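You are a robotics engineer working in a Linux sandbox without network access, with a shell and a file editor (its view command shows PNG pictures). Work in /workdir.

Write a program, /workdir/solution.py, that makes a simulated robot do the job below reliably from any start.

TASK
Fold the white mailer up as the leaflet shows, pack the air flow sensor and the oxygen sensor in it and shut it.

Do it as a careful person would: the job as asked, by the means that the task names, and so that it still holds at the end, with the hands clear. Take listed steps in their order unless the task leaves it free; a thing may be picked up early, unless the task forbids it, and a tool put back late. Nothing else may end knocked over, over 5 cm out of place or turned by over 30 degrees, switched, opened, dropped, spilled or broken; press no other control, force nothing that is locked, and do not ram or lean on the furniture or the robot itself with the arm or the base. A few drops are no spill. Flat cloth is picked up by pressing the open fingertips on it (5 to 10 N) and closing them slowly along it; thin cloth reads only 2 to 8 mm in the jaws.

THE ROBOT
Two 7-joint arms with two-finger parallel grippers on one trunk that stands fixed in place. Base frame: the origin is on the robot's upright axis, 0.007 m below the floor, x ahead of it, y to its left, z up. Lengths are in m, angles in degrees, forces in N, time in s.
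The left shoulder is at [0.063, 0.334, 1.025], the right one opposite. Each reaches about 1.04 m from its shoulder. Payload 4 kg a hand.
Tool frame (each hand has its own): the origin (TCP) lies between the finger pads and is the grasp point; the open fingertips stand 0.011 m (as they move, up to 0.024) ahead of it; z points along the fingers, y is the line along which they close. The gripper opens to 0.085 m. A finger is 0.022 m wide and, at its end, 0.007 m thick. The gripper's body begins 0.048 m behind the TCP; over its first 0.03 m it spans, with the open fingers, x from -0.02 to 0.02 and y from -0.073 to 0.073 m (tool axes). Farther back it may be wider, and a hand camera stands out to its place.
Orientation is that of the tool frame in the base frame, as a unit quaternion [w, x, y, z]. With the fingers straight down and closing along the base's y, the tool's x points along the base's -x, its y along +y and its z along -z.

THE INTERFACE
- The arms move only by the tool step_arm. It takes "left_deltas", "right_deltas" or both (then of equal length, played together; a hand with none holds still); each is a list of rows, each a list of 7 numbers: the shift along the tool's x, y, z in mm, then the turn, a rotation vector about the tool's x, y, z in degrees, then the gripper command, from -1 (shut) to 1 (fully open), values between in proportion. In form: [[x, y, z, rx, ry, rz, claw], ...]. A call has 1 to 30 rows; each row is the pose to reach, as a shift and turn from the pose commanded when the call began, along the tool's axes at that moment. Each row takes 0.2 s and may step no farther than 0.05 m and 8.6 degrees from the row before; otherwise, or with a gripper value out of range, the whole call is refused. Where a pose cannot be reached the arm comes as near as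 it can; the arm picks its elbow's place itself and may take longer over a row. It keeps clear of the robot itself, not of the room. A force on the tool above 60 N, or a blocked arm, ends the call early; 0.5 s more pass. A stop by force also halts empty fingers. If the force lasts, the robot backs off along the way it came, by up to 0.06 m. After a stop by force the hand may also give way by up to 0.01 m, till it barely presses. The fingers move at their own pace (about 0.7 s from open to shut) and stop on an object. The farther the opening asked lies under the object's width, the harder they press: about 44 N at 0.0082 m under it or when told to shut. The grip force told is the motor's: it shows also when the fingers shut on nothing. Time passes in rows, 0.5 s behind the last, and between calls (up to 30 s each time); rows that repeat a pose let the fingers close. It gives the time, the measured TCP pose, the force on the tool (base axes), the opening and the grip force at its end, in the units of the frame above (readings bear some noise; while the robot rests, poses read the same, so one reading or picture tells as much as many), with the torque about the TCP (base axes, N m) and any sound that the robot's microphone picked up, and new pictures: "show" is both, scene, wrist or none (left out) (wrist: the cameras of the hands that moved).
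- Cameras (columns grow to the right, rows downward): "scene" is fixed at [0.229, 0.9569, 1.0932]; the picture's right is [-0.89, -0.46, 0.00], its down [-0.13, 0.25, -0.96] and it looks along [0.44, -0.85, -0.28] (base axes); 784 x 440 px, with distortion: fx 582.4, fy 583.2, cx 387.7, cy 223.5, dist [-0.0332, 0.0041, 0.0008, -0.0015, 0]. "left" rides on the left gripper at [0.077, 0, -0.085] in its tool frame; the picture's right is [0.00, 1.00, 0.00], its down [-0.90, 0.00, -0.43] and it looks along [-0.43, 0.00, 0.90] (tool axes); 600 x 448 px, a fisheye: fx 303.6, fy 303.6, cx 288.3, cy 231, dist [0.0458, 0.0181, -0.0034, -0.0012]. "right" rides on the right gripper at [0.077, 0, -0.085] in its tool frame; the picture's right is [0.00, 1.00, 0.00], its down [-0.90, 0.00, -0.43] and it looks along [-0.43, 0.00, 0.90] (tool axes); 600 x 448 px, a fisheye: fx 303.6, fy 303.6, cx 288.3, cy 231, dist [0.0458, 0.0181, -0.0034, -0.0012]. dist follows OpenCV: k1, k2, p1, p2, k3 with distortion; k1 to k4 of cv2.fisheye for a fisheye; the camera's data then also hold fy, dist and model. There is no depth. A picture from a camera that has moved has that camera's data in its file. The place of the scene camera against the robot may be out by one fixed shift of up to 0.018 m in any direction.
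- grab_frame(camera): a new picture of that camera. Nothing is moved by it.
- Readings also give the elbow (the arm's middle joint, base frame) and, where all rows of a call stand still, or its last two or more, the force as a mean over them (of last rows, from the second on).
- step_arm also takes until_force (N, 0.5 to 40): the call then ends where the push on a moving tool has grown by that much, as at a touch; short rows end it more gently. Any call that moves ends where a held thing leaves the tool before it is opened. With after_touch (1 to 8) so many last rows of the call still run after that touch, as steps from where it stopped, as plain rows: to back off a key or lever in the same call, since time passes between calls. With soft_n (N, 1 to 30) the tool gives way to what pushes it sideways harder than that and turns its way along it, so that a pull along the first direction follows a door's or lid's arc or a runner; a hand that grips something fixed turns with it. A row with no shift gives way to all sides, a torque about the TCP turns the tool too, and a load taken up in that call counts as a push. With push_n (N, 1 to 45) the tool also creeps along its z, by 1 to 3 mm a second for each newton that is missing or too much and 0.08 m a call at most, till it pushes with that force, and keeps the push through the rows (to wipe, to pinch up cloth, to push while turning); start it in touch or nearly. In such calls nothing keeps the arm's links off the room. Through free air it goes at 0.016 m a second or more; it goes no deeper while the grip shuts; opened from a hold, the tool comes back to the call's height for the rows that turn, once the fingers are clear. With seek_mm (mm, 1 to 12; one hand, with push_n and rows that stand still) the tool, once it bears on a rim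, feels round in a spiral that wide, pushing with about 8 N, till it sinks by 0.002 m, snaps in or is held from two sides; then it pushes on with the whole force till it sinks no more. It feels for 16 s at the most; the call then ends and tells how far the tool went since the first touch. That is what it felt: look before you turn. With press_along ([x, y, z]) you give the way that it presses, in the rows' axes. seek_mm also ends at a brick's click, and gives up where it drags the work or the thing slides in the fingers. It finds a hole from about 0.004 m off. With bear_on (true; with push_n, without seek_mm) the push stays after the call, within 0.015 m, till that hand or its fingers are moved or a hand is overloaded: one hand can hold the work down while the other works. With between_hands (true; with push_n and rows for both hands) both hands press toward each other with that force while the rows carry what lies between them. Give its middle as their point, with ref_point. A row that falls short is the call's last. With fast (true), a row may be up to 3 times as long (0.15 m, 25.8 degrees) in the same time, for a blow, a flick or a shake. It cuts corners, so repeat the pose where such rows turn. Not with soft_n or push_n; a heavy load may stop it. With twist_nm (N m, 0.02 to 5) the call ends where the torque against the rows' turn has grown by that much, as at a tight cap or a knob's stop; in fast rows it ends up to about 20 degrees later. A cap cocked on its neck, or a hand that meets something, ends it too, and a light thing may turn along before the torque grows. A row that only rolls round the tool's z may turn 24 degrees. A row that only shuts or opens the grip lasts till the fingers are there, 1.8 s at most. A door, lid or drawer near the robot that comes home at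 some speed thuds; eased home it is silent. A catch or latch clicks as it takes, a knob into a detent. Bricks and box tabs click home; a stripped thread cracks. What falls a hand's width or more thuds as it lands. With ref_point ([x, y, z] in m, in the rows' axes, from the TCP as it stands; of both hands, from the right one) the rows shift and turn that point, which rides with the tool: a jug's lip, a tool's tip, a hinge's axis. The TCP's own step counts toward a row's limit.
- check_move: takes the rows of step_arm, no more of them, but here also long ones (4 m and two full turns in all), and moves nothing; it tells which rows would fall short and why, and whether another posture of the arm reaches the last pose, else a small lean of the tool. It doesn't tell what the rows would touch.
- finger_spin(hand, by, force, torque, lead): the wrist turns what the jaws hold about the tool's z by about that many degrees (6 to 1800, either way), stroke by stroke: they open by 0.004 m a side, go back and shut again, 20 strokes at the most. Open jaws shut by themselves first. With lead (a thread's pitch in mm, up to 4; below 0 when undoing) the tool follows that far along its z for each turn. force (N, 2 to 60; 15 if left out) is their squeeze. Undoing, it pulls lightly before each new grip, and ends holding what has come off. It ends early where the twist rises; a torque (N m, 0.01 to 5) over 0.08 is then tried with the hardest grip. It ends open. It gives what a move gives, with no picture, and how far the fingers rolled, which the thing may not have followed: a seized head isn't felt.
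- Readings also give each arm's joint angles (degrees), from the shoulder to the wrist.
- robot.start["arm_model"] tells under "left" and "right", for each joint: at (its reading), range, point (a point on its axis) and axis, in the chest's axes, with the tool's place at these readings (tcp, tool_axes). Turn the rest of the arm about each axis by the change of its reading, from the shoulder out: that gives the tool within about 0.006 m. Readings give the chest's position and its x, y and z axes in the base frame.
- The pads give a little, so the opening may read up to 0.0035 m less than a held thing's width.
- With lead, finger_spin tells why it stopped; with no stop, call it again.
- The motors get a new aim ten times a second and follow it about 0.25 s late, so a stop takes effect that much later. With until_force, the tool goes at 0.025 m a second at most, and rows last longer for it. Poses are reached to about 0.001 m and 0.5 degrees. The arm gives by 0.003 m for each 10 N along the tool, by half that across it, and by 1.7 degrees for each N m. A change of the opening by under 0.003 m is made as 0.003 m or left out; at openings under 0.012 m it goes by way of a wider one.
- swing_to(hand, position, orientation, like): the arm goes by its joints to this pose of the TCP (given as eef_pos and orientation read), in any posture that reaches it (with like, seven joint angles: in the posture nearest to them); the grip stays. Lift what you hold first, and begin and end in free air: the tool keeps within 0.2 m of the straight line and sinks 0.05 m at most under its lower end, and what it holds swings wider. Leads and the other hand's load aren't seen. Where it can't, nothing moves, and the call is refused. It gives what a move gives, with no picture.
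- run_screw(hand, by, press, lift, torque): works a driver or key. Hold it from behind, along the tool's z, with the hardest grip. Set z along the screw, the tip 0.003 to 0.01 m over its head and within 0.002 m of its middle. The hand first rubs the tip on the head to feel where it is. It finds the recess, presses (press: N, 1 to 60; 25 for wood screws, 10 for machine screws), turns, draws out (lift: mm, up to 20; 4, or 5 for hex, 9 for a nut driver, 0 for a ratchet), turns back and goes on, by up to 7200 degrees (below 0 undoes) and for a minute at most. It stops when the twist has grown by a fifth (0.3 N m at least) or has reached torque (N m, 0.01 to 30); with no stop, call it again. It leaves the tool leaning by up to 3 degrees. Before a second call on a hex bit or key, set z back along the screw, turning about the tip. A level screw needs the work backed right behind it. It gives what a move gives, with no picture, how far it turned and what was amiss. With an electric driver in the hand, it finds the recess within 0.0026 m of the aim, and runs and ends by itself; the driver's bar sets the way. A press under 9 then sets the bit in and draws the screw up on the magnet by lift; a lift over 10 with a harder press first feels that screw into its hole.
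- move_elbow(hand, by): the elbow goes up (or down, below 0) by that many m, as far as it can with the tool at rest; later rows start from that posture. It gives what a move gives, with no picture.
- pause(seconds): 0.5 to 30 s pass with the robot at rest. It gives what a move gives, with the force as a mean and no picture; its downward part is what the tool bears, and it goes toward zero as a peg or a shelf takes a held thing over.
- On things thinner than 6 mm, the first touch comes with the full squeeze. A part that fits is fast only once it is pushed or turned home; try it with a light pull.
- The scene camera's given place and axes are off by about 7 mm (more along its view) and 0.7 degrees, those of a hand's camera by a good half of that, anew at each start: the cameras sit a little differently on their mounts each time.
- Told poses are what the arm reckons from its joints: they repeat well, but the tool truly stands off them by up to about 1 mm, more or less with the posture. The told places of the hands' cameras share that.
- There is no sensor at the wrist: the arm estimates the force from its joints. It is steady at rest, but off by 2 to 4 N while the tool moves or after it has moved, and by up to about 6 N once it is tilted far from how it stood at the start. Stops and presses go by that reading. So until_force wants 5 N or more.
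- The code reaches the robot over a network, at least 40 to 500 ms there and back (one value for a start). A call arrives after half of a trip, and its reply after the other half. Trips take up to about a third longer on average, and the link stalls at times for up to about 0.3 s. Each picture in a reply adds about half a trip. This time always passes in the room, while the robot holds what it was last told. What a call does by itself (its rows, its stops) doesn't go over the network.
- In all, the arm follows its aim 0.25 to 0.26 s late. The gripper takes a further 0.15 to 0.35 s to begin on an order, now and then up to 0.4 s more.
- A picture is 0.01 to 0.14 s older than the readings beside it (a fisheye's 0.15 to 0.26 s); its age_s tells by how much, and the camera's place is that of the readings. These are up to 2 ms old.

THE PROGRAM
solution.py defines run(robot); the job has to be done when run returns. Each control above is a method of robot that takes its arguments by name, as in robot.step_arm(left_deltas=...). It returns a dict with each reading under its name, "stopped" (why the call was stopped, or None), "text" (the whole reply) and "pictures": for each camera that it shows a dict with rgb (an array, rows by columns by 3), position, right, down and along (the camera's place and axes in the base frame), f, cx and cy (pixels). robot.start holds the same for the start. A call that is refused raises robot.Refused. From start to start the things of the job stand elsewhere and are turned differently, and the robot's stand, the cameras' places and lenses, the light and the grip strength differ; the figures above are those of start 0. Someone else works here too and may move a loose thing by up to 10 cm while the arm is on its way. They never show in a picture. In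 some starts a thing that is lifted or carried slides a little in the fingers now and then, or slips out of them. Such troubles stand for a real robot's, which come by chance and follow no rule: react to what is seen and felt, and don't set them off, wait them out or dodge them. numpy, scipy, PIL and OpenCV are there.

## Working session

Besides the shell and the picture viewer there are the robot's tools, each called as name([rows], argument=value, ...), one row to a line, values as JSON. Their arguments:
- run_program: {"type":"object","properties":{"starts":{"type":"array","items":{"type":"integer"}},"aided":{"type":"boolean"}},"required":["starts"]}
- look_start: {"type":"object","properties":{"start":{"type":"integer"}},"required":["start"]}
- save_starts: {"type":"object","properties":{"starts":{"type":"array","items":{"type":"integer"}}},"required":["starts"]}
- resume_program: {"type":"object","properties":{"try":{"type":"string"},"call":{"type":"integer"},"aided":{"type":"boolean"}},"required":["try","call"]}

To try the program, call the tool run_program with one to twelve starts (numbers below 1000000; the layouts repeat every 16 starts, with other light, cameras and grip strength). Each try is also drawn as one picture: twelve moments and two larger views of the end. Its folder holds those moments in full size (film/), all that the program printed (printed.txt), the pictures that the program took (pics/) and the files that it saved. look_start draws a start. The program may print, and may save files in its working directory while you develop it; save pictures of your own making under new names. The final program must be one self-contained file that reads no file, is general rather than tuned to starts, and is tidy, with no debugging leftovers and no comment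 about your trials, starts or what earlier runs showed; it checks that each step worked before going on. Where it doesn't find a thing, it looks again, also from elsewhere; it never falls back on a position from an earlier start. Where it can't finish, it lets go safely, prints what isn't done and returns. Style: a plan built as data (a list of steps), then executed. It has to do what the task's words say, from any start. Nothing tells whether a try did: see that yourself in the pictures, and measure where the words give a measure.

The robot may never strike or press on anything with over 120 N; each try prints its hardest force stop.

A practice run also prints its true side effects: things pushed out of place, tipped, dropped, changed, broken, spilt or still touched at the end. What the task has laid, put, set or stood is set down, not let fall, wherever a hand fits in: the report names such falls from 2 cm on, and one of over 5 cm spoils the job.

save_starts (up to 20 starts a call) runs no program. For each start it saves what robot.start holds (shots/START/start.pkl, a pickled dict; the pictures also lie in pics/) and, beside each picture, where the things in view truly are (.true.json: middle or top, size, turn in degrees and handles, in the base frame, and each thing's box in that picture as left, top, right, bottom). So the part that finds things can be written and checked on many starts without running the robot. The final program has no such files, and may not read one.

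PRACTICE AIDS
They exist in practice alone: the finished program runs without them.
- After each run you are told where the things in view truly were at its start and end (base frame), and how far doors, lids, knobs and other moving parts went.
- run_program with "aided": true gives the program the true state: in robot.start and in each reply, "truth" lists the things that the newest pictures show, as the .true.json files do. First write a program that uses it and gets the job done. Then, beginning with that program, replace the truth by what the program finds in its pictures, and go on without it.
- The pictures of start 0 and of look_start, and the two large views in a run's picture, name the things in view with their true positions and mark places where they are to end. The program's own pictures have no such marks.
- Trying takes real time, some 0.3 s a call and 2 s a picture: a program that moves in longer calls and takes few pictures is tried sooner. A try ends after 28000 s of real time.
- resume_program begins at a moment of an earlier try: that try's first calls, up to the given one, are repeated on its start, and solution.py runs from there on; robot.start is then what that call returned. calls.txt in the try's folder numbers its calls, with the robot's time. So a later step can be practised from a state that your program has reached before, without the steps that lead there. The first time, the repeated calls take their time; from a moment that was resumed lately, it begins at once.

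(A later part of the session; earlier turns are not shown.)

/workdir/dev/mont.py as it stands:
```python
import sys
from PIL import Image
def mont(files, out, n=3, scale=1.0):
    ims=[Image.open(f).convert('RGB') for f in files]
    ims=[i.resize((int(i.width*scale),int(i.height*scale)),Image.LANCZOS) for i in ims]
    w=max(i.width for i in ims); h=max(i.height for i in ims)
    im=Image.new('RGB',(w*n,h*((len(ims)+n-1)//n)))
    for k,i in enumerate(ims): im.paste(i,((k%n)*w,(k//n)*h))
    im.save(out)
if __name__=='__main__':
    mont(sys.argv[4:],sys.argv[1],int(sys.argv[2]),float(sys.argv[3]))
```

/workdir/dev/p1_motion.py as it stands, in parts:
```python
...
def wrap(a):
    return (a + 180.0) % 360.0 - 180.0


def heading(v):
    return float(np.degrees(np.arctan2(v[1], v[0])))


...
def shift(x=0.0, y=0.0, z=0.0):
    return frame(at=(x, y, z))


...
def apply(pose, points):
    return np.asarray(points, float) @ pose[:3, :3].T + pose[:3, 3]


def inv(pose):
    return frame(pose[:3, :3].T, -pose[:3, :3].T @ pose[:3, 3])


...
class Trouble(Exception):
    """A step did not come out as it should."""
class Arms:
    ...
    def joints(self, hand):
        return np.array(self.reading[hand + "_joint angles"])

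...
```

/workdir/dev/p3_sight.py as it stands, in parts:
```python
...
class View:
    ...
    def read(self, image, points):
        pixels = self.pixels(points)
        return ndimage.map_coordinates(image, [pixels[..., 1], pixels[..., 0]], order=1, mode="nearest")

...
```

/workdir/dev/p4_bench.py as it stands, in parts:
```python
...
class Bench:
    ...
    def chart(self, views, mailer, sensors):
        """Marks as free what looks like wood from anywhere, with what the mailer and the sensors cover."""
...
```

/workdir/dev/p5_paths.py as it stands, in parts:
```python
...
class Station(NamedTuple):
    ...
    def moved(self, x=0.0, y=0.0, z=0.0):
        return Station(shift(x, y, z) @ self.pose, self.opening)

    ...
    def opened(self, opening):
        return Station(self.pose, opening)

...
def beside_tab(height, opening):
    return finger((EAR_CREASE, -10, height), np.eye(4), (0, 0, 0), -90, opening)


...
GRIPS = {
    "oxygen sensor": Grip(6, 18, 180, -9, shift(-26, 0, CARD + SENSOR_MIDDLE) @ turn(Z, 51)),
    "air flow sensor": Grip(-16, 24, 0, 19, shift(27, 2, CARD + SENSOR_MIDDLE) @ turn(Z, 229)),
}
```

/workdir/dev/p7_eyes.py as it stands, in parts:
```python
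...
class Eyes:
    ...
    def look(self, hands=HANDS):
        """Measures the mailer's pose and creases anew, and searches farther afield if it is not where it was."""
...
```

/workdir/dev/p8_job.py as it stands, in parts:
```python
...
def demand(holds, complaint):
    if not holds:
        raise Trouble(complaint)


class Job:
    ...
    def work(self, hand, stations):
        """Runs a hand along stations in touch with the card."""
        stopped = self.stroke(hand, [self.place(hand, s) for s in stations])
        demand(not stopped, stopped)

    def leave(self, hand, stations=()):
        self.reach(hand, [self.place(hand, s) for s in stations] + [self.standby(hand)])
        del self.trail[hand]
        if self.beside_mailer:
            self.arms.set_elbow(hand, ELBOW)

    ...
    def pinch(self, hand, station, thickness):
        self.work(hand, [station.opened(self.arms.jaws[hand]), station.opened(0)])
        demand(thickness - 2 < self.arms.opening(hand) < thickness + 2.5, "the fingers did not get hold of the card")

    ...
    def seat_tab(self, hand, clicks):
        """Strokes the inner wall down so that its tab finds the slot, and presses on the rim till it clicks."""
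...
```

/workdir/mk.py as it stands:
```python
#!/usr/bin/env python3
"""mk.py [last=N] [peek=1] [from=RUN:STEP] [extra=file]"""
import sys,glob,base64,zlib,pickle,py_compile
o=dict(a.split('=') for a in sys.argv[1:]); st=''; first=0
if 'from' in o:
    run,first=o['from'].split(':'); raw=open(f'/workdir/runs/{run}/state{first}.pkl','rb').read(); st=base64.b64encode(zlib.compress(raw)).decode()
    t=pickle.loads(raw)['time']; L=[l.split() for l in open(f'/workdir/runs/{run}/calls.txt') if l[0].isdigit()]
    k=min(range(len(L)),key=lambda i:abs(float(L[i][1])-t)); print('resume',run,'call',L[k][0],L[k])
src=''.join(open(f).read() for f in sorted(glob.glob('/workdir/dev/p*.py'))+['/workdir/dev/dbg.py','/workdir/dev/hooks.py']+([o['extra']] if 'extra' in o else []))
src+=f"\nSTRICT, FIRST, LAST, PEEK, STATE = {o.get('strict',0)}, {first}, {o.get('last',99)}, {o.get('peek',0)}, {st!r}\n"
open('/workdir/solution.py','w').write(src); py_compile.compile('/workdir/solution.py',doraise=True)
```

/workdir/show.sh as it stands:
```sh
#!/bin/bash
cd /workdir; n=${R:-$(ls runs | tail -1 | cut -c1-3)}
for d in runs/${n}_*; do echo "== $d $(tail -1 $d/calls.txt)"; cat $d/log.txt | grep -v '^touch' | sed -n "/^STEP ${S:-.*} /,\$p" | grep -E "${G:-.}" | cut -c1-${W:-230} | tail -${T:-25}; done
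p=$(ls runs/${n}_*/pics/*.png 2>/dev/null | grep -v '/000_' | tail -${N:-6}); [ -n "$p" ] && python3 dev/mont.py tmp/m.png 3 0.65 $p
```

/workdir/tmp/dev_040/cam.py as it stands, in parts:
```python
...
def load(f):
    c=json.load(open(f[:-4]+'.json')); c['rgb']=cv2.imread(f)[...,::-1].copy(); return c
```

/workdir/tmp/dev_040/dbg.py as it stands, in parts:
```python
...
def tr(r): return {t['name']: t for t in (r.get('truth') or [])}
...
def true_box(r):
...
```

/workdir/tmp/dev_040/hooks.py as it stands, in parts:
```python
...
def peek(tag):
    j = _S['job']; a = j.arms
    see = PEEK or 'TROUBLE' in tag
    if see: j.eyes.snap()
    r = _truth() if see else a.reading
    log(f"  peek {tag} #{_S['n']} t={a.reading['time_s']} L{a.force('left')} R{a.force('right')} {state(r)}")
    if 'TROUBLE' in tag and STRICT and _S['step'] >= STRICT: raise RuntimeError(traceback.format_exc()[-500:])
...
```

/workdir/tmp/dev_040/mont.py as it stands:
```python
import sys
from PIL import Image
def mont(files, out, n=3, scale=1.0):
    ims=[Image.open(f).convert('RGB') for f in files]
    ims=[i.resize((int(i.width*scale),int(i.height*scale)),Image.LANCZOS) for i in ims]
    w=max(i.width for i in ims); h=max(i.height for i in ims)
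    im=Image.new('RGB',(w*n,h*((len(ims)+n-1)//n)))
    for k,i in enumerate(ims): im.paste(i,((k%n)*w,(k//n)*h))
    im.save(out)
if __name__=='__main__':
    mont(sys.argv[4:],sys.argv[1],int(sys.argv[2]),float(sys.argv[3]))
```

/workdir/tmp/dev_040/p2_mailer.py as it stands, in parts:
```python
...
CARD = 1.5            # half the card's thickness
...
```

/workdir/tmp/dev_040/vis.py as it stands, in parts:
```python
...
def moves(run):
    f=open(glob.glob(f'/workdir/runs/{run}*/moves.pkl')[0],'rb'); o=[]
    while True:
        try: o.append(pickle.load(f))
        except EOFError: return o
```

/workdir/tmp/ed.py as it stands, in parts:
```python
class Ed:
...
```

```bash
cd /workdir; ls runs | tail -12; R=042; grep -n -A30 'STEP 13' runs/042_start3/log.txt | cut -c1-260 | head -60; awk '$1>425 && $1<475' runs/042_start3/joints.txt | cut -c1-200 | tail -50
```

```text
040_start6
040_start7
041_start6
042_start10
042_start12
042_start13
042_start14
042_start15
042_start3
042_start5
042_start8
042_start9
51:STEP 13 roll the left side over its ears t=388.8
52-  peek drawn #24 t=398.7 L[ 1.9 -4.2  4.5] R[-0.8 -2.8 -1.9] box [552.8  -0.4 745.6] -90.5 t0 F=90 B=89 eLF=83 eRF=86 eLB=88 eRB=85 lid=1 wR=-1
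53-  look 358/387 #25 box [552.5  -0.3 745.1] -90.4 err [ 0.1 -0.1 -0.7] 0.1 F=90 B=89 eLF=84(+3) eLB=86 eRF=90 eRB=90
54-    step_arm 444.1 stopped in row 1 (left hand): the held thing left the tool; the commanded pose is now the measured one
55-  peek TROUBLE the fingers did not get hold of the card #26 t=459.7 L[ 1.2 -3.7 -2.5] R[ 0.9 -0.8 -0.6] box [551.7   1.2 745.8] -90.3 t0 F=90 B=89 eLF=90 eRF=89 eLB=90 eRB=89 Lo=90 Lt=71 Li=107 Ro=1 wR=-1
56-  look 478/542 #27 box [552.1  -0.  745.1] -90.3 err [-0.2 -0.3 -0.7] 0.1 F=89? B=90? eLF=82(-7) eLB=83(-6) Lo=88(-1) Lt=61(-8) Li=-1(-109) eRF=87(+1) eRB=89(+4)
57-  peek drawn #27 t=490.2 L[ 4.3 -2.2 20.5] R[-1.3  0.  -0.5] box [552.3  -6.8 745.7] -91.9 t0 F=85 B=86 eLF=89 eRF=86 eLB=89 eRB=85 Lo=90 Lt=71 Li=106 lid=1 wR=-1
58-  look 307/363 #28 box [549.3  -1.8 745.1] -89.2 err [ 0.3 -0.2 -0.6] 0.0 F=84 B=86 eLF=80? eLB=81? Lo=92? Lt=62(-8) Li=-1(-107) eRF=92 eRB=90(-1)
59-  look 462/530 #29 box [548.8  -1.8 745.1] -89.1 err [ 0.1 -0.4 -0.8] -0.0 F=84? B=86? eLF=79(-10) eLB=80(-9) Lo=89 Lt=59(-12) Li=-5(-111) eRF=87(+2) eRB=89(+4)
60-  peek drawn #29 t=516.6 L[ 1.3 -4.  20.2] R[-1.1 -2.2  0.4] box [550.3  -3.4 745.8] -90.4 t0 F=82 eLF=89 eRF=86 eLB=89 eRB=85 Lo=90 Lt=72 Li=105 Ro=1 wL=-1 wR=-1
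61-    step_arm 520.6 stopped in row 3 (left hand): the held thing left the tool; the commanded pose is now the measured one
62-  look 306/368 #30 box [549.1  -2.5 745.1] -89.7 err [ 0.4 -0.5 -0.5] -0.2 F=82 B=83 eLF=78(-11) eLB=79? Lo=86? Lt=57(-13) Li=-6(-112) eRF=92(+2) eRB=91 Rt=3(+3)
63-  look 466/560 #31 box [548.6  -2.  745.1] -89.5 err [ 0.  -0.2 -0.6] 0.1 F=82? B=83? eLF=78(-12) eLB=78(-11) Lo=88(-1) Lt=59(-12) Li=-5(-110) eRF=88(+2) eRB=89(+4) Rt=4(+3)
64-  peek drawn #31 t=542.7 L[ 1.  -5.4 20.6] R[-0.8 -1.8  0.2] box [550.4  -2.6 745.8] -90.4 t0 F=82 eLF=89 eRF=86 eLB=89 eRB=85 Lo=89 Lt=72 Li=104 wL=-1 wR=-1
65-    step_arm 546.7 stopped in row 3 (left hand): the held thing left the tool; the commanded pose is now the measured one
66-  look 298/387 #32 box [551.1  -3.1 745.1] -90.0 err [ 0.6 -0.3 -0.5] -0.1 F=81 B=82 eLF=77(-12) eLB=78? Lo=92? Lt=58(-13) Li=-6(-110) eRF=91(+1) eRB=90 Rt=5(+4) Ri=-3(-3)
67-  look 455/551 #33 box [550.5  -2.9 745.1] -89.9 err [ 0.2 -0.2 -0.6] -0.1 F=81? B=82? eLF=77(-12) eLB=78(-12) Lo=92(+2) Lt=56(-15) Li=-7(-112) eRF=87(+2) eRB=88(+3) Rt=5(+4) Ri=-3(-3)
68-    step_arm 567.5 stopped in row 8 (left hand): the held thing left the tool; the commanded pose is now the measured one
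69-  peek drawn #33 t=568.5 L[-0.2 -3.7 22.7] R[-0.5 -3.1 -0.5] box [553.2  -3.1 745.8] -90.5 t0 F=81 eLF=89 eRF=86 eLB=89 eRB=85 Lo=89 Lt=73 Li=102 wL=-1 wR=-1
70-  look 292/383 span150 #34 box [553.5  -3.8 745.1] -90.2 err [ 0.4 -0.7 -0.6] -0.2 F=81 B=82 eLF=77(-13) eLB=77? Lo=92? Lt=55(-18) Li=-8(-109) eRF=90 eRB=90 Rt=5(+5) Ri=-4(-4)
71-  look 426/547 #35 box [553.4  -3.3 745.1] -90.1 err [ 0.4  0.  -0.7] -0.1 F=79? B=79? eLF=74(-12) eLB=74(-11) Lo=82(+30) Lt=58(+5) Li=-5(-66) eRF=87(+1) eRB=89(+4) Rt=5(+5) Ri=-3(-4)
72-  peek TROUBLE the front and back wall do not come upright #36 t=587.7 L[ 3.1 -2.7 -2.2] R[ 1.7 -2.4  0.3] box [553.   -3.3 745.8] -90.0 t0 eLF=86 eRF=86 eLB=85 eRB=85 Lo=52 Lt=53 Li=62 wL=-1 wR=-1
73-  look 427/528 #37 box [553.5  -3.3 745.1] -90.2 err [ 0.5  0.  -0.7] -0.2 F=79? B=79? eLF=70(-16) eLB=72(-14) Lo=74(+22) Lt=63(+10) Li=1(-60) eRF=86 eRB=88(+3) Rt=5(+4) Ri=-3(-4)
74-    step_arm 598.1 stopped in row 8 (left hand): the held thing left the tool; the commanded pose is now the measured one
75-  peek drawn #37 t=599.1 L[ -2.6 -11.8  24.7] R[-2.2 -1.5 -0.3] box [554.7  -1.5 745.8] -90.3 t0 F=80 B=78 eLF=94 eRF=86 eLB=101 eRB=85 Lo=60 Lt=35 Li=82 wL=-1 wR=-1
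76-  look 261/354 span150 #38 box [555.6  -1.5 745.1] -90.2 err [ 0.5  0.2 -0.6] -0.1 F=80 B=80 eLF=71(-16) eLB=71(-15) Lo=74? Lt=63? eRF=90(+2) eRB=90(+2) Rt=6(+6) Ri=-4(-4)
77-  look 420/510 #39 box [555.   -1.8 745.1] -90.0 err [ 0.   0.2 -0.7] -0.0 F=79? B=78? eLF=71(-16) eLB=71(-14) Lo=66(+14) Lt=68(+21) Li=6(-58) eRF=87 eRB=88(+3) Rt=6(+5) Ri=-4(-4)
78-  peek drawn #39 t=625.2 L[ -4.7 -10.2  24.5] R[-0.5 -2.2  1.1] box [556.3  -1.3 745.8] -90.3 t0 F=80 eLF=94 eRF=86 eLB=100 eRB=85 Lo=58 Lt=39 Li=78 wL=-1 wR=-1
79-    step_arm 629.3 stopped in row 3 (left hand): the held thing left the tool; the commanded pose is now the measured one
80-  look 279/319 #40 box [557.1  -1.2 745.1] -90.6 err [ 0.4  0.1 -0.6] 0.0 F=79 B=79 eLF=70(-17) eLB=72(-13) Lo=57? Lt=68(+22) Li=7? eRF=91(+2) eRB=90 Rt=7(+6) Ri=-4(-5)
81-  look 461/496 #41 box [556.7  -1.3 745.1] -90.5 err [-0.1 -0.1 -0.6] 0.2 F=79? B=78? eLF=70(-17) eLB=73(-12) Lo=52 Lt=76(+29) Li=14(-50) eRF=87(+1) eRB=88(+3) Rt=6(+6) Ri=-5(-5)
425.6 step roll_side/work/call L1 [-38,86,-87,97,58,50,131] w73 f[3,-1,-2]
426.4 step roll_side/work/call L1 [-36,84,-86,96,59,51,129] w73 f[1,1,-2]
427.1 step roll_side/work/call L1 [-34,82,-85,96,60,51,127] w73 f[1,1,-1]
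427.9 step roll_side/work/call L1 [-31,80,-84,96,60,51,124] w73 f[1,2,0]
428.7 step roll_side/work/call L1 [-29,78,-83,95,61,51,122] w73 f[1,1,0]
429.9 step roll_side/work/call L1 [-25,75,-80,94,61,53,119] w70 f[0,0,0]
431.2 step roll_side/work/call L1 [-21,73,-78,92,62,55,116] w67 f[1,1,0]
432.5 step roll_side/work/call L1 [-17,71,-77,90,62,59,114] w64 f[0,0,0]
433.8 step roll_side/work/call L1 [-16,71,-76,90,63,59,113] w60 f[0,0,0]
435.0 step roll_side/work/call L1 [-15,71,-75,89,64,59,112] w57 f[0,0,3]
436.3 step roll_side/work/call L1 [-14,71,-74,89,64,60,112] w54 f[-1,-2,1]
437.6 step roll_side/work/call L1 [-13,71,-73,89,65,60,111] w50 f[1,-2,0]
438.9 step roll_side/work/call L1 [-13,71,-72,89,65,61,111] w43 f[0,-3,2]
439.9 step roll_side/work/call L2 [-7,69,-69,85,64,66,109] w36 f[-1,-2,0]
441.3 step roll_side/work/call L2 [-1,68,-65,81,64,72,109] w29 f[0,-3,2]
442.6 step roll_side/work/call L1 [-3,68,-66,82,64,70,109] w26 f[1,-3,3]
444.1 step roll_side/work/call L1 [-6,69,-68,84,65,68,109] w20 f[0,0,-1]
445.6 step roll_side/work/call L1 [-6,69,-68,85,65,68,109] w20 f[0,-2,-2]
446.9 step roll_side/work/call L1 [-8,69,-69,87,65,66,110] w17 f[0,-4,-2]
448.1 step roll_side/work/call L1 [-6,69,-68,85,65,68,109] w13 f[2,-4,-2]
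449.7 paus roll_side/rest/call
451.0 step roll_side/work/call L1 [-1,68,-66,81,64,72,108] w28 f[0,0,-2]
452.2 step roll_side/work/call L1 [-4,68,-67,83,64,70,108] w24 f[0,-1,-2]
453.5 step roll_side/work/call L1 [-6,69,-68,85,64,68,109] w20 f[0,-2,-2]
454.8 step roll_side/work/call L1 [-8,69,-68,86,65,66,110] w16 f[0,-1,-3]
456.1 step roll_side/work/call L1 [-6,68,-67,85,64,68,110] w12 f[1,-4,-3]
457.6 paus roll_side/rest/call
458.6 step pinch/work/call L2 [-6,68,-67,85,64,68,110] w12 f[1,-4,-3]
459.7 paus snap/rest/call
466.5 step back_out/call L30 [-50,97,-88,94,55,57,149] w0 f[2,-2,-1]
468.6 step back_out/call L7 [-54,91,-94,91,49,66,151] w0 f[2,-3,-4]
471.4 step back_out/leave/call L11 [-51,73,-80,88,19,57,77] w85 f[2,-2,-3]
```

```bash
cd /workdir; cat > tmp/t13.py <<'E'
import pickle,glob,sys,numpy as np
for d in sorted(glob.glob('runs/04[02]_*')):
    L=open(d+'/joints.txt').read().splitlines(); M=[]
    f=open(d+'/moves.pkl','rb')
    while True:
        try: M.append(pickle.load(f))
        except EOFError: break
    o=[]
    for i,(l,(k,a,x)) in enumerate(zip(L,M)):
        if 'roll_side/rest' in l:
            h='left' if 'left_deltas' in M[i-1][1] else 'right'
            o.append(f"{h[0]}:{x[h+'_opening']*1000:.1f}/{x[h+'_grasp_force']:.0f}N")
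        if 'click' in x['text']: o.append('CLICK@'+l.split()[2].split('/')[0]+f"z{x[('left' if 'left_deltas' in a else 'right')+'_eef_pos'][2]*1000:.0f}")
    print(d,*o)
E
python3 tmp/t13.py
```

```text
runs/040_start0 l:9.2/40N CLICK@roll_sidez833 r:9.6/35N CLICK@roll_sidez833
runs/040_start1 l:9.7/38N CLICK@roll_sidez835 r:9.7/38N CLICK@roll_sidez834
runs/040_start2 l:9.2/82N CLICK@roll_sidez828 r:9.2/76N CLICK@roll_sidez828
runs/040_start3
runs/040_start4 l:9.5/30N CLICK@roll_sidez828 r:9.5/24N CLICK@roll_sidez828
runs/040_start5 l:9.4/70N CLICK@roll_sidez850 r:9.4/71N CLICK@roll_sidez836
runs/040_start6 l:9.2/68N CLICK@roll_sidez829 r:9.2/68N r:9.6/64N CLICK@roll_sidez830
runs/040_start7 l:9.5/41N CLICK@roll_sidez834 r:9.5/39N CLICK@roll_sidez835
runs/042_start10 l:9.2/53N CLICK@seat_tabz779 r:9.2/60N CLICK@seat_tabz781
runs/042_start12 l:9.6/39N CLICK@seat_tabz782 r:9.6/40N CLICK@seat_tabz778
runs/042_start13 l:9.3/45N CLICK@seat_tabz762 r:9.6/45N CLICK@seat_tabz772
runs/042_start14 l:9.2/87N CLICK@seat_tabz766 r:9.2/78N CLICK@seat_tabz763
runs/042_start15 l:9.7/35N CLICK@seat_tabz765 r:9.7/33N CLICK@seat_tabz764
runs/042_start3 l:12.8/53N l:11.5/62N
runs/042_start5 l:9.4/71N CLICK@seat_tabz789 r:9.4/71N CLICK@seat_tabz791
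runs/042_start8 l:9.3/69N CLICK@seat_tabz774 r:9.3/66N CLICK@seat_tabz775
runs/042_start9 l:9.1/94N CLICK@seat_tabz778 r:9.1/70N CLICK@seat_tabz784
```

```bash
cd /workdir; cat > tmp/t14.py <<'E'
import pickle,glob,sys,numpy as np
src=''.join(open(f).read() for f in sorted(glob.glob('/workdir/dev/p*.py'))+['/workdir/dev/dbg.py'])
exec(src)
for d in sorted(glob.glob(sys.argv[1])):
    out={}
    for f in sorted(glob.glob(d+'/v*.pkl')):
        v=pickle.load(open(f,'rb'))
        if v['step'] in (16,17):
            T=tr(v['truth'])
            if 'white mailer' not in T: continue
            B=true_box(v['truth'])
            for n in GRIPS:
                if n in T:
                    p=apply(inv(B),np.multiply(T[n]['centre'],1000)); y=wrap(T[n]['yaw']-heading(B[:,0]))
                    if abs(p[0])<80: out[n]=f"{n[:3]} {apply(inv(GRIPS[n].berth),p)} {wrap(y-heading(GRIPS[n].berth[:,0])):.0f} t{T[n].get('tilt')} size{np.multiply(T[n]['size'],1000)}"
    print(d,*out.values())
E
python3 tmp/t14.py 'runs/04[012]_*'
```

```text
runs/040_start0 oxy [-2.  -0.1 -0.3] 1 t0 size[96. 25. 22.] air [ 1.1  0.7 -2.3] 0 t2 size[92. 48. 19.]
runs/040_start1 oxy [-3.1 -1.1 -0.3] 1 t0 size[96. 25. 22.] air [ 1.6  1.4 -1.3] -0 t2 size[92. 48. 19.]
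runs/040_start2 oxy [-2.8  1.2  0.5] -0 t0 size[96. 25. 22.] air [ 0.4 -0.6 -1.5] 1 t2 size[92. 48. 19.]
runs/040_start3
runs/040_start4 oxy [-4.   0.7  0.4] 0 t0 size[96. 25. 22.] air [ 2.3 -0.6 -1.6] 1 t2 size[92. 48. 19.]
runs/040_start5 oxy [-1.6 -0.  -0.4] -0 t177 size[96. 25. 22.] air [ 0.5  0.4 -1.4] -0 t2 size[92. 48. 19.]
runs/040_start6 oxy [-2.3 -0.5 -0.3] 1 t0 size[96. 25. 22.] air [ 2.8 -0.4 -2.3] -0 t2 size[92. 48. 19.]
runs/040_start7 oxy [-1.7  0.1 -0.3] 1 t0 size[96. 25. 22.] air [ 1.3  0.9 -2.3] 1 t2 size[92. 48. 19.]
runs/041_start6
runs/042_start10 oxy [-2.7  1.3 -0.3] -0 t0 size[96. 25. 22.] air [ 0.9 -0.1 -1.3] -0 t2 size[92. 48. 19.]
runs/042_start12 oxy [-3.8 -0.7 -0.4] 1 t0 size[96. 25. 22.] air [-0.3 -0.1 -2.4] -0 t2 size[92. 48. 19.]
runs/042_start13 oxy [-1.8  1.1  0.5] 0 t0 size[96. 25. 22.] air [ 1.6  0.1 -1.5] 0 t2 size[92. 48. 19.]
runs/042_start14 oxy [-1.7  0.1  0.6] 1 t0 size[96. 25. 22.] air [ 1.3  0.9 -1.4] -0 t2 size[92. 48. 19.]
runs/042_start15 oxy [-3.8  0.5  0.4] 0 t0 size[96. 25. 22.] air [ 2.8 -1.2 -1.6] 0 t2 size[92. 48. 19.]
runs/042_start3
runs/042_start5 oxy [-2.1  0.5 -0.4] 1 t0 size[96. 25. 22.] air [ 0.3  0.6 -1.4] -0 t2 size[92. 48. 19.]
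runs/042_start8 oxy [-3.3  0.8  0.5] 0 t0 size[96. 25. 22.] air [ 1.1 -1.3 -1.5] 0 t2 size[92. 48. 19.]
runs/042_start9 oxy [-3.   0.1  0.5] -0 t0 size[96. 25. 22.] air [ 0.4  0.4 -1.5] -0 t2 size[92. 48. 19.]
```

```bash
cd /workdir; cp -r dev tmp/dev_042; cat tmp/ed.py; cat > tmp/e1.py <<'E'
exec(open('/workdir/tmp/ed.py').read())
with Ed('p5') as r:
    r("shift(-26, 0, CARD", "shift(-24, 2, CARD")
    r("shift(27, 2, CARD", "shift(28, 3, CARD")
with Ed('p8') as r:
    r("""        self.pinch(hand, path[-1], 6 * CARD)
        self.seat_tab(hand, clicks)
""", """        demand(4 * CARD < self.arms.opening(hand) < 10 * CARD, f"the {hand} side does not close over its ears")
        self.seat_tab(hand, clicks)
""")
    r("""        for height, opening in ((8, 13), (14, 13), (14, 9.3), (4, 9.3), (8, 26)):
            self.work(hand, [beside_tab(height, opening)])
        self.work(hand, [beside_tab(73, 26), on_rim(72).opened(26), on_rim(72)])
        self.trail[hand] = []
        self.work(hand, [on_rim(height) for height in (72, 62, 58)])
        for height in (52, 46, 40):
            self.work(hand, [on_rim(height + 3), on_rim(height), on_rim(height)])
            if self.arms.clicks > clicks:
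                break
        peek('rim')
        self.leave(hand, [on_rim(100), on_rim(130).moved(90, -20)])
""", """        way_up = [beside_tab(8, 26), beside_tab(73, 26), on_rim(72).opened(26), on_rim(72)]
        for _ in range(3):
            for height, opening in ((8, 13), (14, 13), (14, 9.3), (4, 9.3), (8, 26)):
                self.work(hand, [beside_tab(height, opening)])
            self.work(hand, way_up)
            self.work(hand, [on_rim(height) for height in (72, 62, 58)])
            for height in (52, 46, 40):
                self.work(hand, [on_rim(height + 3), on_rim(height), on_rim(height)])
                if self.arms.clicks > clicks:
                    self.leave(hand, [on_rim(100), on_rim(130).moved(90, -20)])
                    return
            self.work(hand, way_up[::-1])
        raise Trouble(f"the {hand} tab does not click into its slot")
""")
    r("""        demand(self.arms.clicks > clicks, f"the {hand} tab did not click into its slot")
""", "")
    r("""                eyes.bench.chart(eyes.overview, eyes.mailer, eyes.sensors.values())
""", """                eyes.bench.chart(eyes.overview, eyes.mailer, eyes.sensors.values())
                eyes.look()
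""")
E
python3 tmp/e1.py
cat > tmp/x2.py <<'E'

_on_rim = on_rim; _cnt = [0]
def on_rim(h):
    if h == 40: _cnt[0] += 1
    return _on_rim(max(h, 66) if _cnt[0] < 2 or (h == 40 and _cnt[0] == 2) else h)
E
./mk.py from=042_start3:13 last=14 extra=tmp/x2.py
```

```text
class Ed:
    def __init__(s,p):
        import glob; s.p=glob.glob(f'/workdir/dev/{p}*.py')[0]; s.s=open(s.p).read()
    def __enter__(s): return s
    def __call__(s,a,b):
        assert s.s.count(a)==1,(a,s.s.count(a)); s.s=s.s.replace(a,b)
    def between(s,a,b,new):
        assert s.s.count(a)==1,(a,s.s.count(a)); i=s.s.index(a); j=s.s.index(b,i+1); s.s=s.s[:i]+new+s.s[j:]
    def __exit__(s,t,*a):
        if t is None: open(s.p,'w').write(s.s)
resume 042_start3 call 195 ['195', '388.8', 's', 'pause']
```

resume_program(try="042_start3", call=195, aided=true)

```text
start 3: the program ran to its end; ended at 544 s after 106 calls; force stops 0; side effects: none; picture: runs/043_start3/film.png
truly, at the start (base frame, m): white mailer middle [0.634, -0.245, 0.746], turned 151.0 degrees; air flow sensor middle [0.749, -0.493, 0.753], turned 176.0 degrees; white mailer inside top [0.632, -0.249, 0.747], turned 151.0 degrees; oxygen sensor middle [0.716, 0.068, 0.755], turned -27.0 degrees; white mailer tuck flap middle [0.52, -0.45, 0.746], turned to -0.0 degrees (shut 90.0, open 0.0); white mailer right lid wing middle [0.475, -0.34, 0.746], turned to 0.0 degrees (shut 90.0, open 0.0); white mailer lid middle [0.556, -0.385, 0.746], turned to -0.0 degrees (shut 90.0, open 0.0); white mailer right front ear middle [0.582, -0.126, 0.746], turned to -0.0 degrees (shut 90.0, open 0.0); white mailer right back ear middle [0.506, -0.265, 0.746], turned to 0.0 degrees (shut 90.0, open 0.0);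 white mailer right inner wall middle [0.479, -0.16, 0.746], turned to -0.0 degrees (shut 90.0, open 0.0); white mailer back wall middle [0.594, -0.316, 0.746], turned to -0.0 degrees (shut 90.0, open 0.0); white mailer right wall top middle [0.507, -0.175, 0.746], turned to -0.0 degrees (shut 90.0, open 0.0); white mailer left lid wing middle [0.637, -0.43, 0.746], turned to 0.0 degrees (shut 90.0, open 0.0); white mailer right outer wall middle [0.535, -0.191, 0.746], turned to -0.0 degrees (shut 90.0, open 0.0); white mailer front wall middle [0.672, -0.175, 0.746], turned to 0.0 degrees (shut 90.0, open 0.0); white mailer left back ear middle [0.685, -0.364, 0.746], turned to 0.0 degrees (shut 90.0, open 0.0)
truly, at the end (base frame, m): white mailer middle [0.553, -0.001, 0.746], turned -90.0 degrees; air flow sensor middle [0.656, -0.572, 0.753], turned -165.0 degrees; white mailer inside top [0.557, -0.001, 0.747], turned -90.0 degrees; oxygen sensor middle [0.7, 0.354, 0.755], turned -37.0 degrees; white mailer right lid wing middle [0.607, -0.094, 0.854], turned to -1.2 degrees (shut 90.0, open 0.0); white mailer left lid wing middle [0.606, 0.092, 0.854], turned to 0.3 degrees (shut 90.0, open 0.0); white mailer right wall top middle [0.553, -0.081, 0.804], turned to 80.3 degrees (shut 90.0, open 0.0); white mailer left wall top middle [0.553, 0.079, 0.804], turned to 81.1 degrees (shut 90.0, open 0.0); white mailer right outer wall middle [0.553, -0.085, 0.775], turned to 89.6 degrees (shut 90.0, open 0.0); white mailer left outer wall middle [0.553, 0.082, 0.775], turned to 89.6 degrees (shut 90.0, open 0.0); white mailer right inner wall middle [0.553, -0.078, 0.777], turned to 98.9 degrees (shut 90.0, open 0.0); white mailer left inner wall middle [0.553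, 0.075, 0.776], turned to 98.1 degrees (shut 90.0, open 0.0); white mailer right front ear middle [0.524, -0.081, 0.774], turned to 89.4 degrees (shut 90.0, open 0.0); white mailer right back ear middle [0.583, -0.081, 0.774], turned to 89.4 degrees (shut 90.0, open 0.0); white mailer left front ear middle [0.524, 0.079, 0.774], turned to 89.4 degrees (shut 90.0, open 0.0); white mailer left back ear middle [0.583, 0.079, 0.774], turned to 89.4 degrees (shut 90.0, open 0.0)
truly, parts that move: white mailer tuck flap turns from 90 (shut) to 0 (open) degrees: -0 at the start, -0 to 0.8 on the way, 0.7 at the end; white mailer right lid wing turns from 90 (shut) to 0 (open) degrees: 0 at the start, -1.3 to 10.8 on the way, -1.2 at the end; white mailer lid turns from 90 (shut) to 0 (open) degrees: -0 at the start, -0 to 10.3 on the way, 0.6 at the end; white mailer right front ear turns from 90 (shut) to 0 (open) degrees: -0 at the start, -1.5 to 145.6 on the way, 89.4 at the end; white mailer right back ear turns from 90 (shut) to 0 (open) degrees: 0 at the start, -1.4 to 144.6 on the way, 89.4 at the end; white mailer right inner wall turns from 90 (shut) to 0 (open) degrees: -0 at the start, -0 to 105.6 on the way, 98.9 at the end; white mailer back wall turns from 90 (shut) to 0 (open) degrees: -0 at the start, -0 to 89.5 on the way, 88.9 at the end; white mailer right wall top turns from 90 (shut) to 0 (open) degrees: -0 at the start, -0.3 to 99.4 on the way, 80.3 at the end
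```

```bash
cd /workdir; ./show.sh; grep -c seat_tab runs/043_start3/joints.txt; ./mk.py
```

```text
== runs/043_start3 301 544.4 s grab_frame
STEP 13 roll the left side over its ears t=388.8
  peek drawn #0 t=397.7 L[ 3.4 -3.3  1.9] R[-1.2 -1.7 -0.6] box [552.6  -0.4 745.8] -90.5 t0 F=87 eLF=82 eRF=86 eLB=88 eRB=85 lid=1 wR=-1
  look 360/387 #1 box [553.   -0.5 745.1] -90.3 err [ 0.2 -0.1 -0.7] 0.1 F=87 B=89 eLF=84(+3) eLB=86 eRF=91 eRB=90
    step_arm 442.6 stopped in row 1 (left hand): the held thing left the tool; the commanded pose is now the measured one
    step_arm 446.3 stopped in row 1 (left hand): the held thing left the tool; the commanded pose is now the measured one
    step_arm 452.8 heard: click
  look 400/481 #2 box [552.7   0.7 745.1] -90.1 err [-0.1 -0.4 -0.7] 0.1 F=90? B=90? eLF=90 eLB=90 Lo=90 Lt=90(+9) Li=90(-9) eRF=88(+2) eRB=88(+3)
STEP 14 roll the right side over its ears t=470.6
    step_arm 514.0 stopped in row 1 (right hand): the held thing left the tool; the commanded pose is now the measured one
    step_arm 518.0 stopped in row 1 (right hand): the held thing left the tool; the commanded pose is now the measured one
    step_arm 525.2 heard: click
  look 343/401 #3 box [552.8  -1.  745.1] -89.9 err [-0.2 -0.  -0.7] 0.1 F=90? B=90? eLF=90 eLB=90 Lo=90 Lt=90(+9) Li=90(-8) eRF=90 eRB=90 Ro=90 Rt=90(+10) Ri=90(-9)
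ALL DONE 544.2
18
```

run_program(starts=[16,17,18,19,20,21,22,23,24,25,26,27], aided=true)

```text
start 16: the program ran to its end; ended at 838 s after 397 calls; force stops 0; side effects: none; picture: runs/044_start16/film.png
truly, at the start (base frame, m): white mailer middle [0.538, 0.216, 0.749], turned -48.0 degrees; air flow sensor middle [0.629, -0.16, 0.756], turned 28.0 degrees; white mailer inside top [0.541, 0.219, 0.75], turned -48.0 degrees; oxygen sensor middle [0.621, 0.55, 0.758], turned -50.0 degrees; white mailer front wall middle [0.478, 0.162, 0.749], turned to 0.0 degrees (shut 90.0, open 0.0); white mailer right front ear middle [0.548, 0.087, 0.749], turned to -0.0 degrees (shut 90.0, open 0.0); white mailer left inner wall middle [0.419, 0.346, 0.749], turned to -0.0 degrees (shut 90.0, open 0.0); white mailer left back ear middle [0.527, 0.345, 0.749], turned to 0.0 degrees (shut 90.0, open 0.0); white mailer left wall top middle [0.44, 0.323, 0.749], turned to -0.0 degrees (shut 90.0, open 0.0); white mailer left outer wall middle [0.462, 0.299, 0.749], turned to -0.0 degrees (shut 90.0, open 0.0); white mailer left lid wing middle [0.593, 0.392, 0.749], turned to 0.0 degrees (shut 90.0, open 0.0); white mailer left front ear middle [0.41, 0.238, 0.749], turned to -0.0 degrees (shut 90.0, open 0.0); white mailer right outer wall middle [0.614, 0.133, 0.749], turned to -0.0 degrees (shut 90.0, open 0.0); white mailer back wall middle [0.597, 0.27, 0.749], turned to -0.0 degrees (shut 90.0, open 0.0); white mailer right wall top middle [0.635, 0.109, 0.749], turned to -0.0 degrees (shut 90.0, open 0.0); white mailer lid middle [0.655, 0.324, 0.749], turned to -0.0 degrees (shut 90.0, open 0.0)
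truly, at the end (base frame, m): white mailer left wall top middle [0.552, 0.082, 0.807], turned to 89.8 degrees (shut 90.0, open 0.0); white mailer right wall top middle [0.549, -0.079, 0.807], turned to 90.7 degrees (shut 90.0, open 0.0); white mailer left outer wall middle [0.552, 0.085, 0.778], turned to 89.5 degrees (shut 90.0, open 0.0); white mailer right outer wall middle [0.549, -0.082, 0.778], turned to 89.5 degrees (shut 90.0, open 0.0); white mailer left inner wall middle [0.552, 0.078, 0.778], turned to 89.5 degrees (shut 90.0, open 0.0); white mailer right inner wall middle [0.549, -0.075, 0.778], turned to 88.6 degrees (shut 90.0, open 0.0); white mailer left lid wing middle [0.553, 0.071, 0.783], turned to 96.9 degrees (shut 90.0, open 0.0); white mailer right lid wing middle [0.55, -0.068, 0.783], turned to 96.9 degrees (shut 90.0, open 0.0); white mailer lid middle [0.551, 0.002, 0.804], turned to 91.5 degrees (shut 90.0, open 0.0); white mailer back wall middle [0.601, 0.001, 0.778], turned to 91.1 degrees (shut 90.0, open 0.0); white mailer front wall middle [0.499, 0.003, 0.777], turned to 89.3 degrees (shut 90.0, open 0.0); leaflet middle [0.979, 0.27, 0.88], turned -90.0 degrees
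truly, parts that move: white mailer front wall turns from 90 (shut) to 0 (open) degrees: 0 at the start, 0 to 135.3 on the way, 89.3 at the end; white mailer right front ear turns from 90 (shut) to 0 (open) degrees: -0 at the start, -1.8 to 145.9 on the way, 89.4 at the end; white mailer left inner wall turns from 90 (shut) to 0 (open) degrees: -0 at the start, -0 to 106.8 on the way, 89.5 at the end; white mailer left back ear turns from 90 (shut) to 0 (open) degrees: 0 at the start, -1.1 to 146.8 on the way, 89.4 at the end; white mailer left wall top turns from 90 (shut) to 0 (open) degrees: -0 at the start, -0.2 to 99.6 on the way, 89.8 at the end; white mailer left outer wall turns from 90 (shut) to 0 (open) degrees: -0 at the start, -0 to 90.4 on the way, 89.5 at the end; white mailer left lid wing turns from 90 (shut) to 0 (open) degrees: 0 at the start, 0 to 164.4 on the way, 96.9 at the end; white mailer left front ear turns from 90 (shut) to 0 (open) degrees: -0 at the start, -1.8 to 145.6 on the way, 89.4 at the end

start 17: the program ran to its end; ended at 793 s after 411 calls; force stops 0; side effects: none; picture: runs/044_start17/film.png
truly, at the start (base frame, m): white mailer middle [0.625, -0.139, 0.751], turned 21.0 degrees; air flow sensor middle [0.682, -0.414, 0.759], turned -133.0 degrees; white mailer inside top [0.623, -0.136, 0.752], turned 21.0 degrees; oxygen sensor middle [0.851, 0.069, 0.76], turned -122.0 degrees; white mailer tuck flap middle [0.539, 0.079, 0.751], turned to -0.0 degrees (shut 90.0, open 0.0); white mailer left lid wing middle [0.48, -0.024, 0.751], turned to 0.0 degrees (shut 90.0, open 0.0); white mailer lid middle [0.567, 0.009, 0.751], turned to -0.0 degrees (shut 90.0, open 0.0); white mailer left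 inner wall middle [0.461, -0.204, 0.751], turned to -0.0 degrees (shut 90.0, open 0.0); white mailer left wall top middle [0.49, -0.192, 0.751], turned to -0.0 degrees (shut 90.0, open 0.0); white mailer left front ear middle [0.558, -0.25, 0.751], turned to -0.0 degrees (shut 90.0, open 0.0); white mailer left outer wall middle [0.52, -0.18, 0.751], turned to -0.0 degrees (shut 90.0, open 0.0); white mailer right lid wing middle [0.653, 0.043, 0.751], turned to 0.0 degrees (shut 90.0, open 0.0); white mailer left back ear middle [0.501, -0.103, 0.751], turned to 0.0 degrees (shut 90.0, open 0.0); white mailer back wall middle [0.595, -0.064, 0.751], turned to -0.0 degrees (shut 90.0, open 0.0); white mailer front wall middle [0.654, -0.214, 0.751], turned to 0.0 degrees (shut 90.0, open 0.0); white mailer right back ear middle [0.691, -0.028, 0.751], turned to 0.0 degrees (shut 90.0, open 0.0)
truly, at the end (base frame, m): white mailer right wall top middle [0.582, -0.078, 0.809], turned to 90.3 degrees (shut 90.0, open 0.0); white mailer left wall top middle [0.577, 0.082, 0.809], turned to 88.9 degrees (shut 90.0, open 0.0); white mailer right outer wall middle [0.583, -0.081, 0.78], turned to 89.5 degrees (shut 90.0, open 0.0); white mailer left outer wall middle [0.577, 0.086, 0.78], turned to 89.5 degrees (shut 90.0, open 0.0); white mailer right inner wall middle [0.582, -0.074, 0.781], turned to 89.0 degrees (shut 90.0, open 0.0); white mailer left inner wall middle [0.577, 0.078, 0.781], turned to 90.3 degrees (shut 90.0, open 0.0); white mailer right lid wing middle [0.583, -0.067, 0.786], turned to 97.5 degrees (shut 90.0, open 0.0); white mailer left lid wing middle [0.579, 0.071, 0.786], turned to 97.7 degrees (shut 90.0, open 0.0); white mailer lid middle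 [0.58, 0.002, 0.807], turned to 91.5 degrees (shut 90.0, open 0.0); white mailer back wall middle [0.631, 0.004, 0.78], turned to 91.1 degrees (shut 90.0, open 0.0); white mailer front wall middle [0.528, 0.0, 0.78], turned to 89.3 degrees (shut 90.0, open 0.0)
truly, parts that move: white mailer tuck flap turns from 90 (shut) to 0 (open) degrees: -0 at the start, -0 to 112.3 on the way, 88 at the end; white mailer left lid wing turns from 90 (shut) to 0 (open) degrees: 0 at the start, 0 to 164.6 on the way, 97.7 at the end; white mailer lid turns from 90 (shut) to 0 (open) degrees: -0 at the start, -0.9 to 91.5 on the way, 91.5 at the end; white mailer left inner wall turns from 90 (shut) to 0 (open) degrees: -0 at the start, -0 to 108 on the way, 90.3 at the end; white mailer left wall top turns from 90 (shut) to 0 (open) degrees: -0 at the start, -0.2 to 98.6 on the way, 88.9 at the end; white mailer left front ear turns from 90 (shut) to 0 (open) degrees: -0 at the start, -0.9 to 149.2 on the way, 89.4 at the end; white mailer left outer wall turns from 90 (shut) to 0 (open) degrees: -0 at the start, -0 to 90.4 on the way, 89.5 at the end; white mailer right lid wing turns from 90 (shut) to 0 (open) degrees: 0 at the start, -1.2 to 165.1 on the way, 97.5 at the end

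start 18: the program ran to its end; ended at 777 s after 401 calls; force stops 0; side effects: none; picture: runs/044_start18/film.png
truly, at the start (base frame, m): white mailer middle [0.618, -0.078, 0.744], turned -102.0 degrees; air flow sensor middle [0.535, -0.387, 0.752], turned 153.0 degrees; white mailer inside top [0.622, -0.079, 0.746], turned -102.0 degrees; oxygen sensor middle [0.491, 0.224, 0.754], turned -114.0 degrees; white mailer right inner wall middle [0.582, -0.251, 0.744], turned to -0.0 degrees (shut 90.0, open 0.0); white mailer right front ear middle [0.519, -0.162, 0.744], turned to -0.0 degrees (shut 90.0, open 0.0); white mailer right wall top middle [0.588, -0.22, 0.744], turned to -0.0 degrees (shut 90.0, open 0.0); white mailer right outer wall middle [0.595, -0.188, 0.744], turned to -0.0 degrees (shut 90.0, open 0.0); white mailer left front ear middle [0.561, 0.038, 0.744], turned to -0.0 degrees (shut 90.0, open 0.0); white mailer right back ear middle [0.674, -0.195, 0.744], turned to 0.0 degrees (shut 90.0, open 0.0); white mailer front wall middle [0.539, -0.062, 0.744], turned to 0.0 degrees (shut 90.0, open 0.0); white mailer left inner wall middle [0.654, 0.094, 0.744], turned to -0.0 degrees (shut 90.0, open 0.0); white mailer left wall top middle [0.647, 0.064, 0.744], turned to -0.0 degrees (shut 90.0, open 0.0); white mailer left outer wall middle [0.641, 0.032, 0.744], turned to -0.0 degrees (shut 90.0, open 0.0); white mailer right lid wing middle [0.755, -0.202, 0.744], turned to 0.0 degrees (shut 90.0, open 0.0); white mailer back wall middle [0.697, -0.095, 0.744], turned to -0.0 degrees (shut 90.0, open 0.0)
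truly, at the end (base frame, m): white mailer left wall top middle [0.556, 0.081, 0.803], turned to 88.1 degrees (shut 90.0, open 0.0); white mailer right wall top middle [0.557, -0.079, 0.803], turned to 87.0 degrees (shut 90.0, open 0.0); white mailer left outer wall middle [0.556, 0.084, 0.774], turned to 89.5 degrees (shut 90.0, open 0.0); white mailer right outer wall middle [0.557, -0.083, 0.774], turned to 89.5 degrees (shut 90.0, open 0.0); white mailer left inner wall middle [0.556, 0.077, 0.774], turned to 91.2 degrees (shut 90.0, open 0.0); white mailer right inner wall middle [0.557, -0.076, 0.775], turned to 92.3 degrees (shut 90.0, open 0.0); white mailer left lid wing middle [0.557, 0.07, 0.779], turned to 98.2 degrees (shut 90.0, open 0.0); white mailer right lid wing middle [0.558, -0.069, 0.779], turned to 95.9 degrees (shut 90.0, open 0.0); white mailer lid middle [0.557, 0.001, 0.8], turned to 91.5 degrees (shut 90.0, open 0.0); white mailer back wall middle [0.607, 0.001, 0.774], turned to 91.1 degrees (shut 90.0, open 0.0); white mailer front wall middle [0.505, 0.0, 0.773], turned to 89.3 degrees (shut 90.0, open 0.0)
truly, parts that move: white mailer right inner wall turns from 90 (shut) to 0 (open) degrees: -0 at the start, -0 to 107.4 on the way, 92.3 at the end; white mailer right front ear turns from 90 (shut) to 0 (open) degrees: -0 at the start, -2.3 to 145.1 on the way, 89.4 at the end; white mailer right wall top turns from 90 (shut) to 0 (open) degrees: -0 at the start, -0.2 to 98.9 on the way, 87 at the end; white mailer right outer wall turns from 90 (shut) to 0 (open) degrees: -0 at the start, -0 to 90.4 on the way, 89.5 at the end; white mailer left front ear turns from 90 (shut) to 0 (open) degrees: -0 at the start, -2.3 to 149.4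 on the way, 89.4 at the end; white mailer right back ear turns from 90 (shut) to 0 (open) degrees: 0 at the start, -1.2 to 142.3 on the way, 89.5 at the end; white mailer front wall turns from 90 (shut) to 0 (open) degrees: 0 at the start, 0 to 135.6 on the way, 89.3 at the end; white mailer left inner wall turns from 90 (shut) to 0 (open) degrees: -0 at the start, -0 to 107 on the way, 91.2 at the end
Trouble in the step 'move the oxygen sensor out of the way': the fingers missed the oxygen sensor

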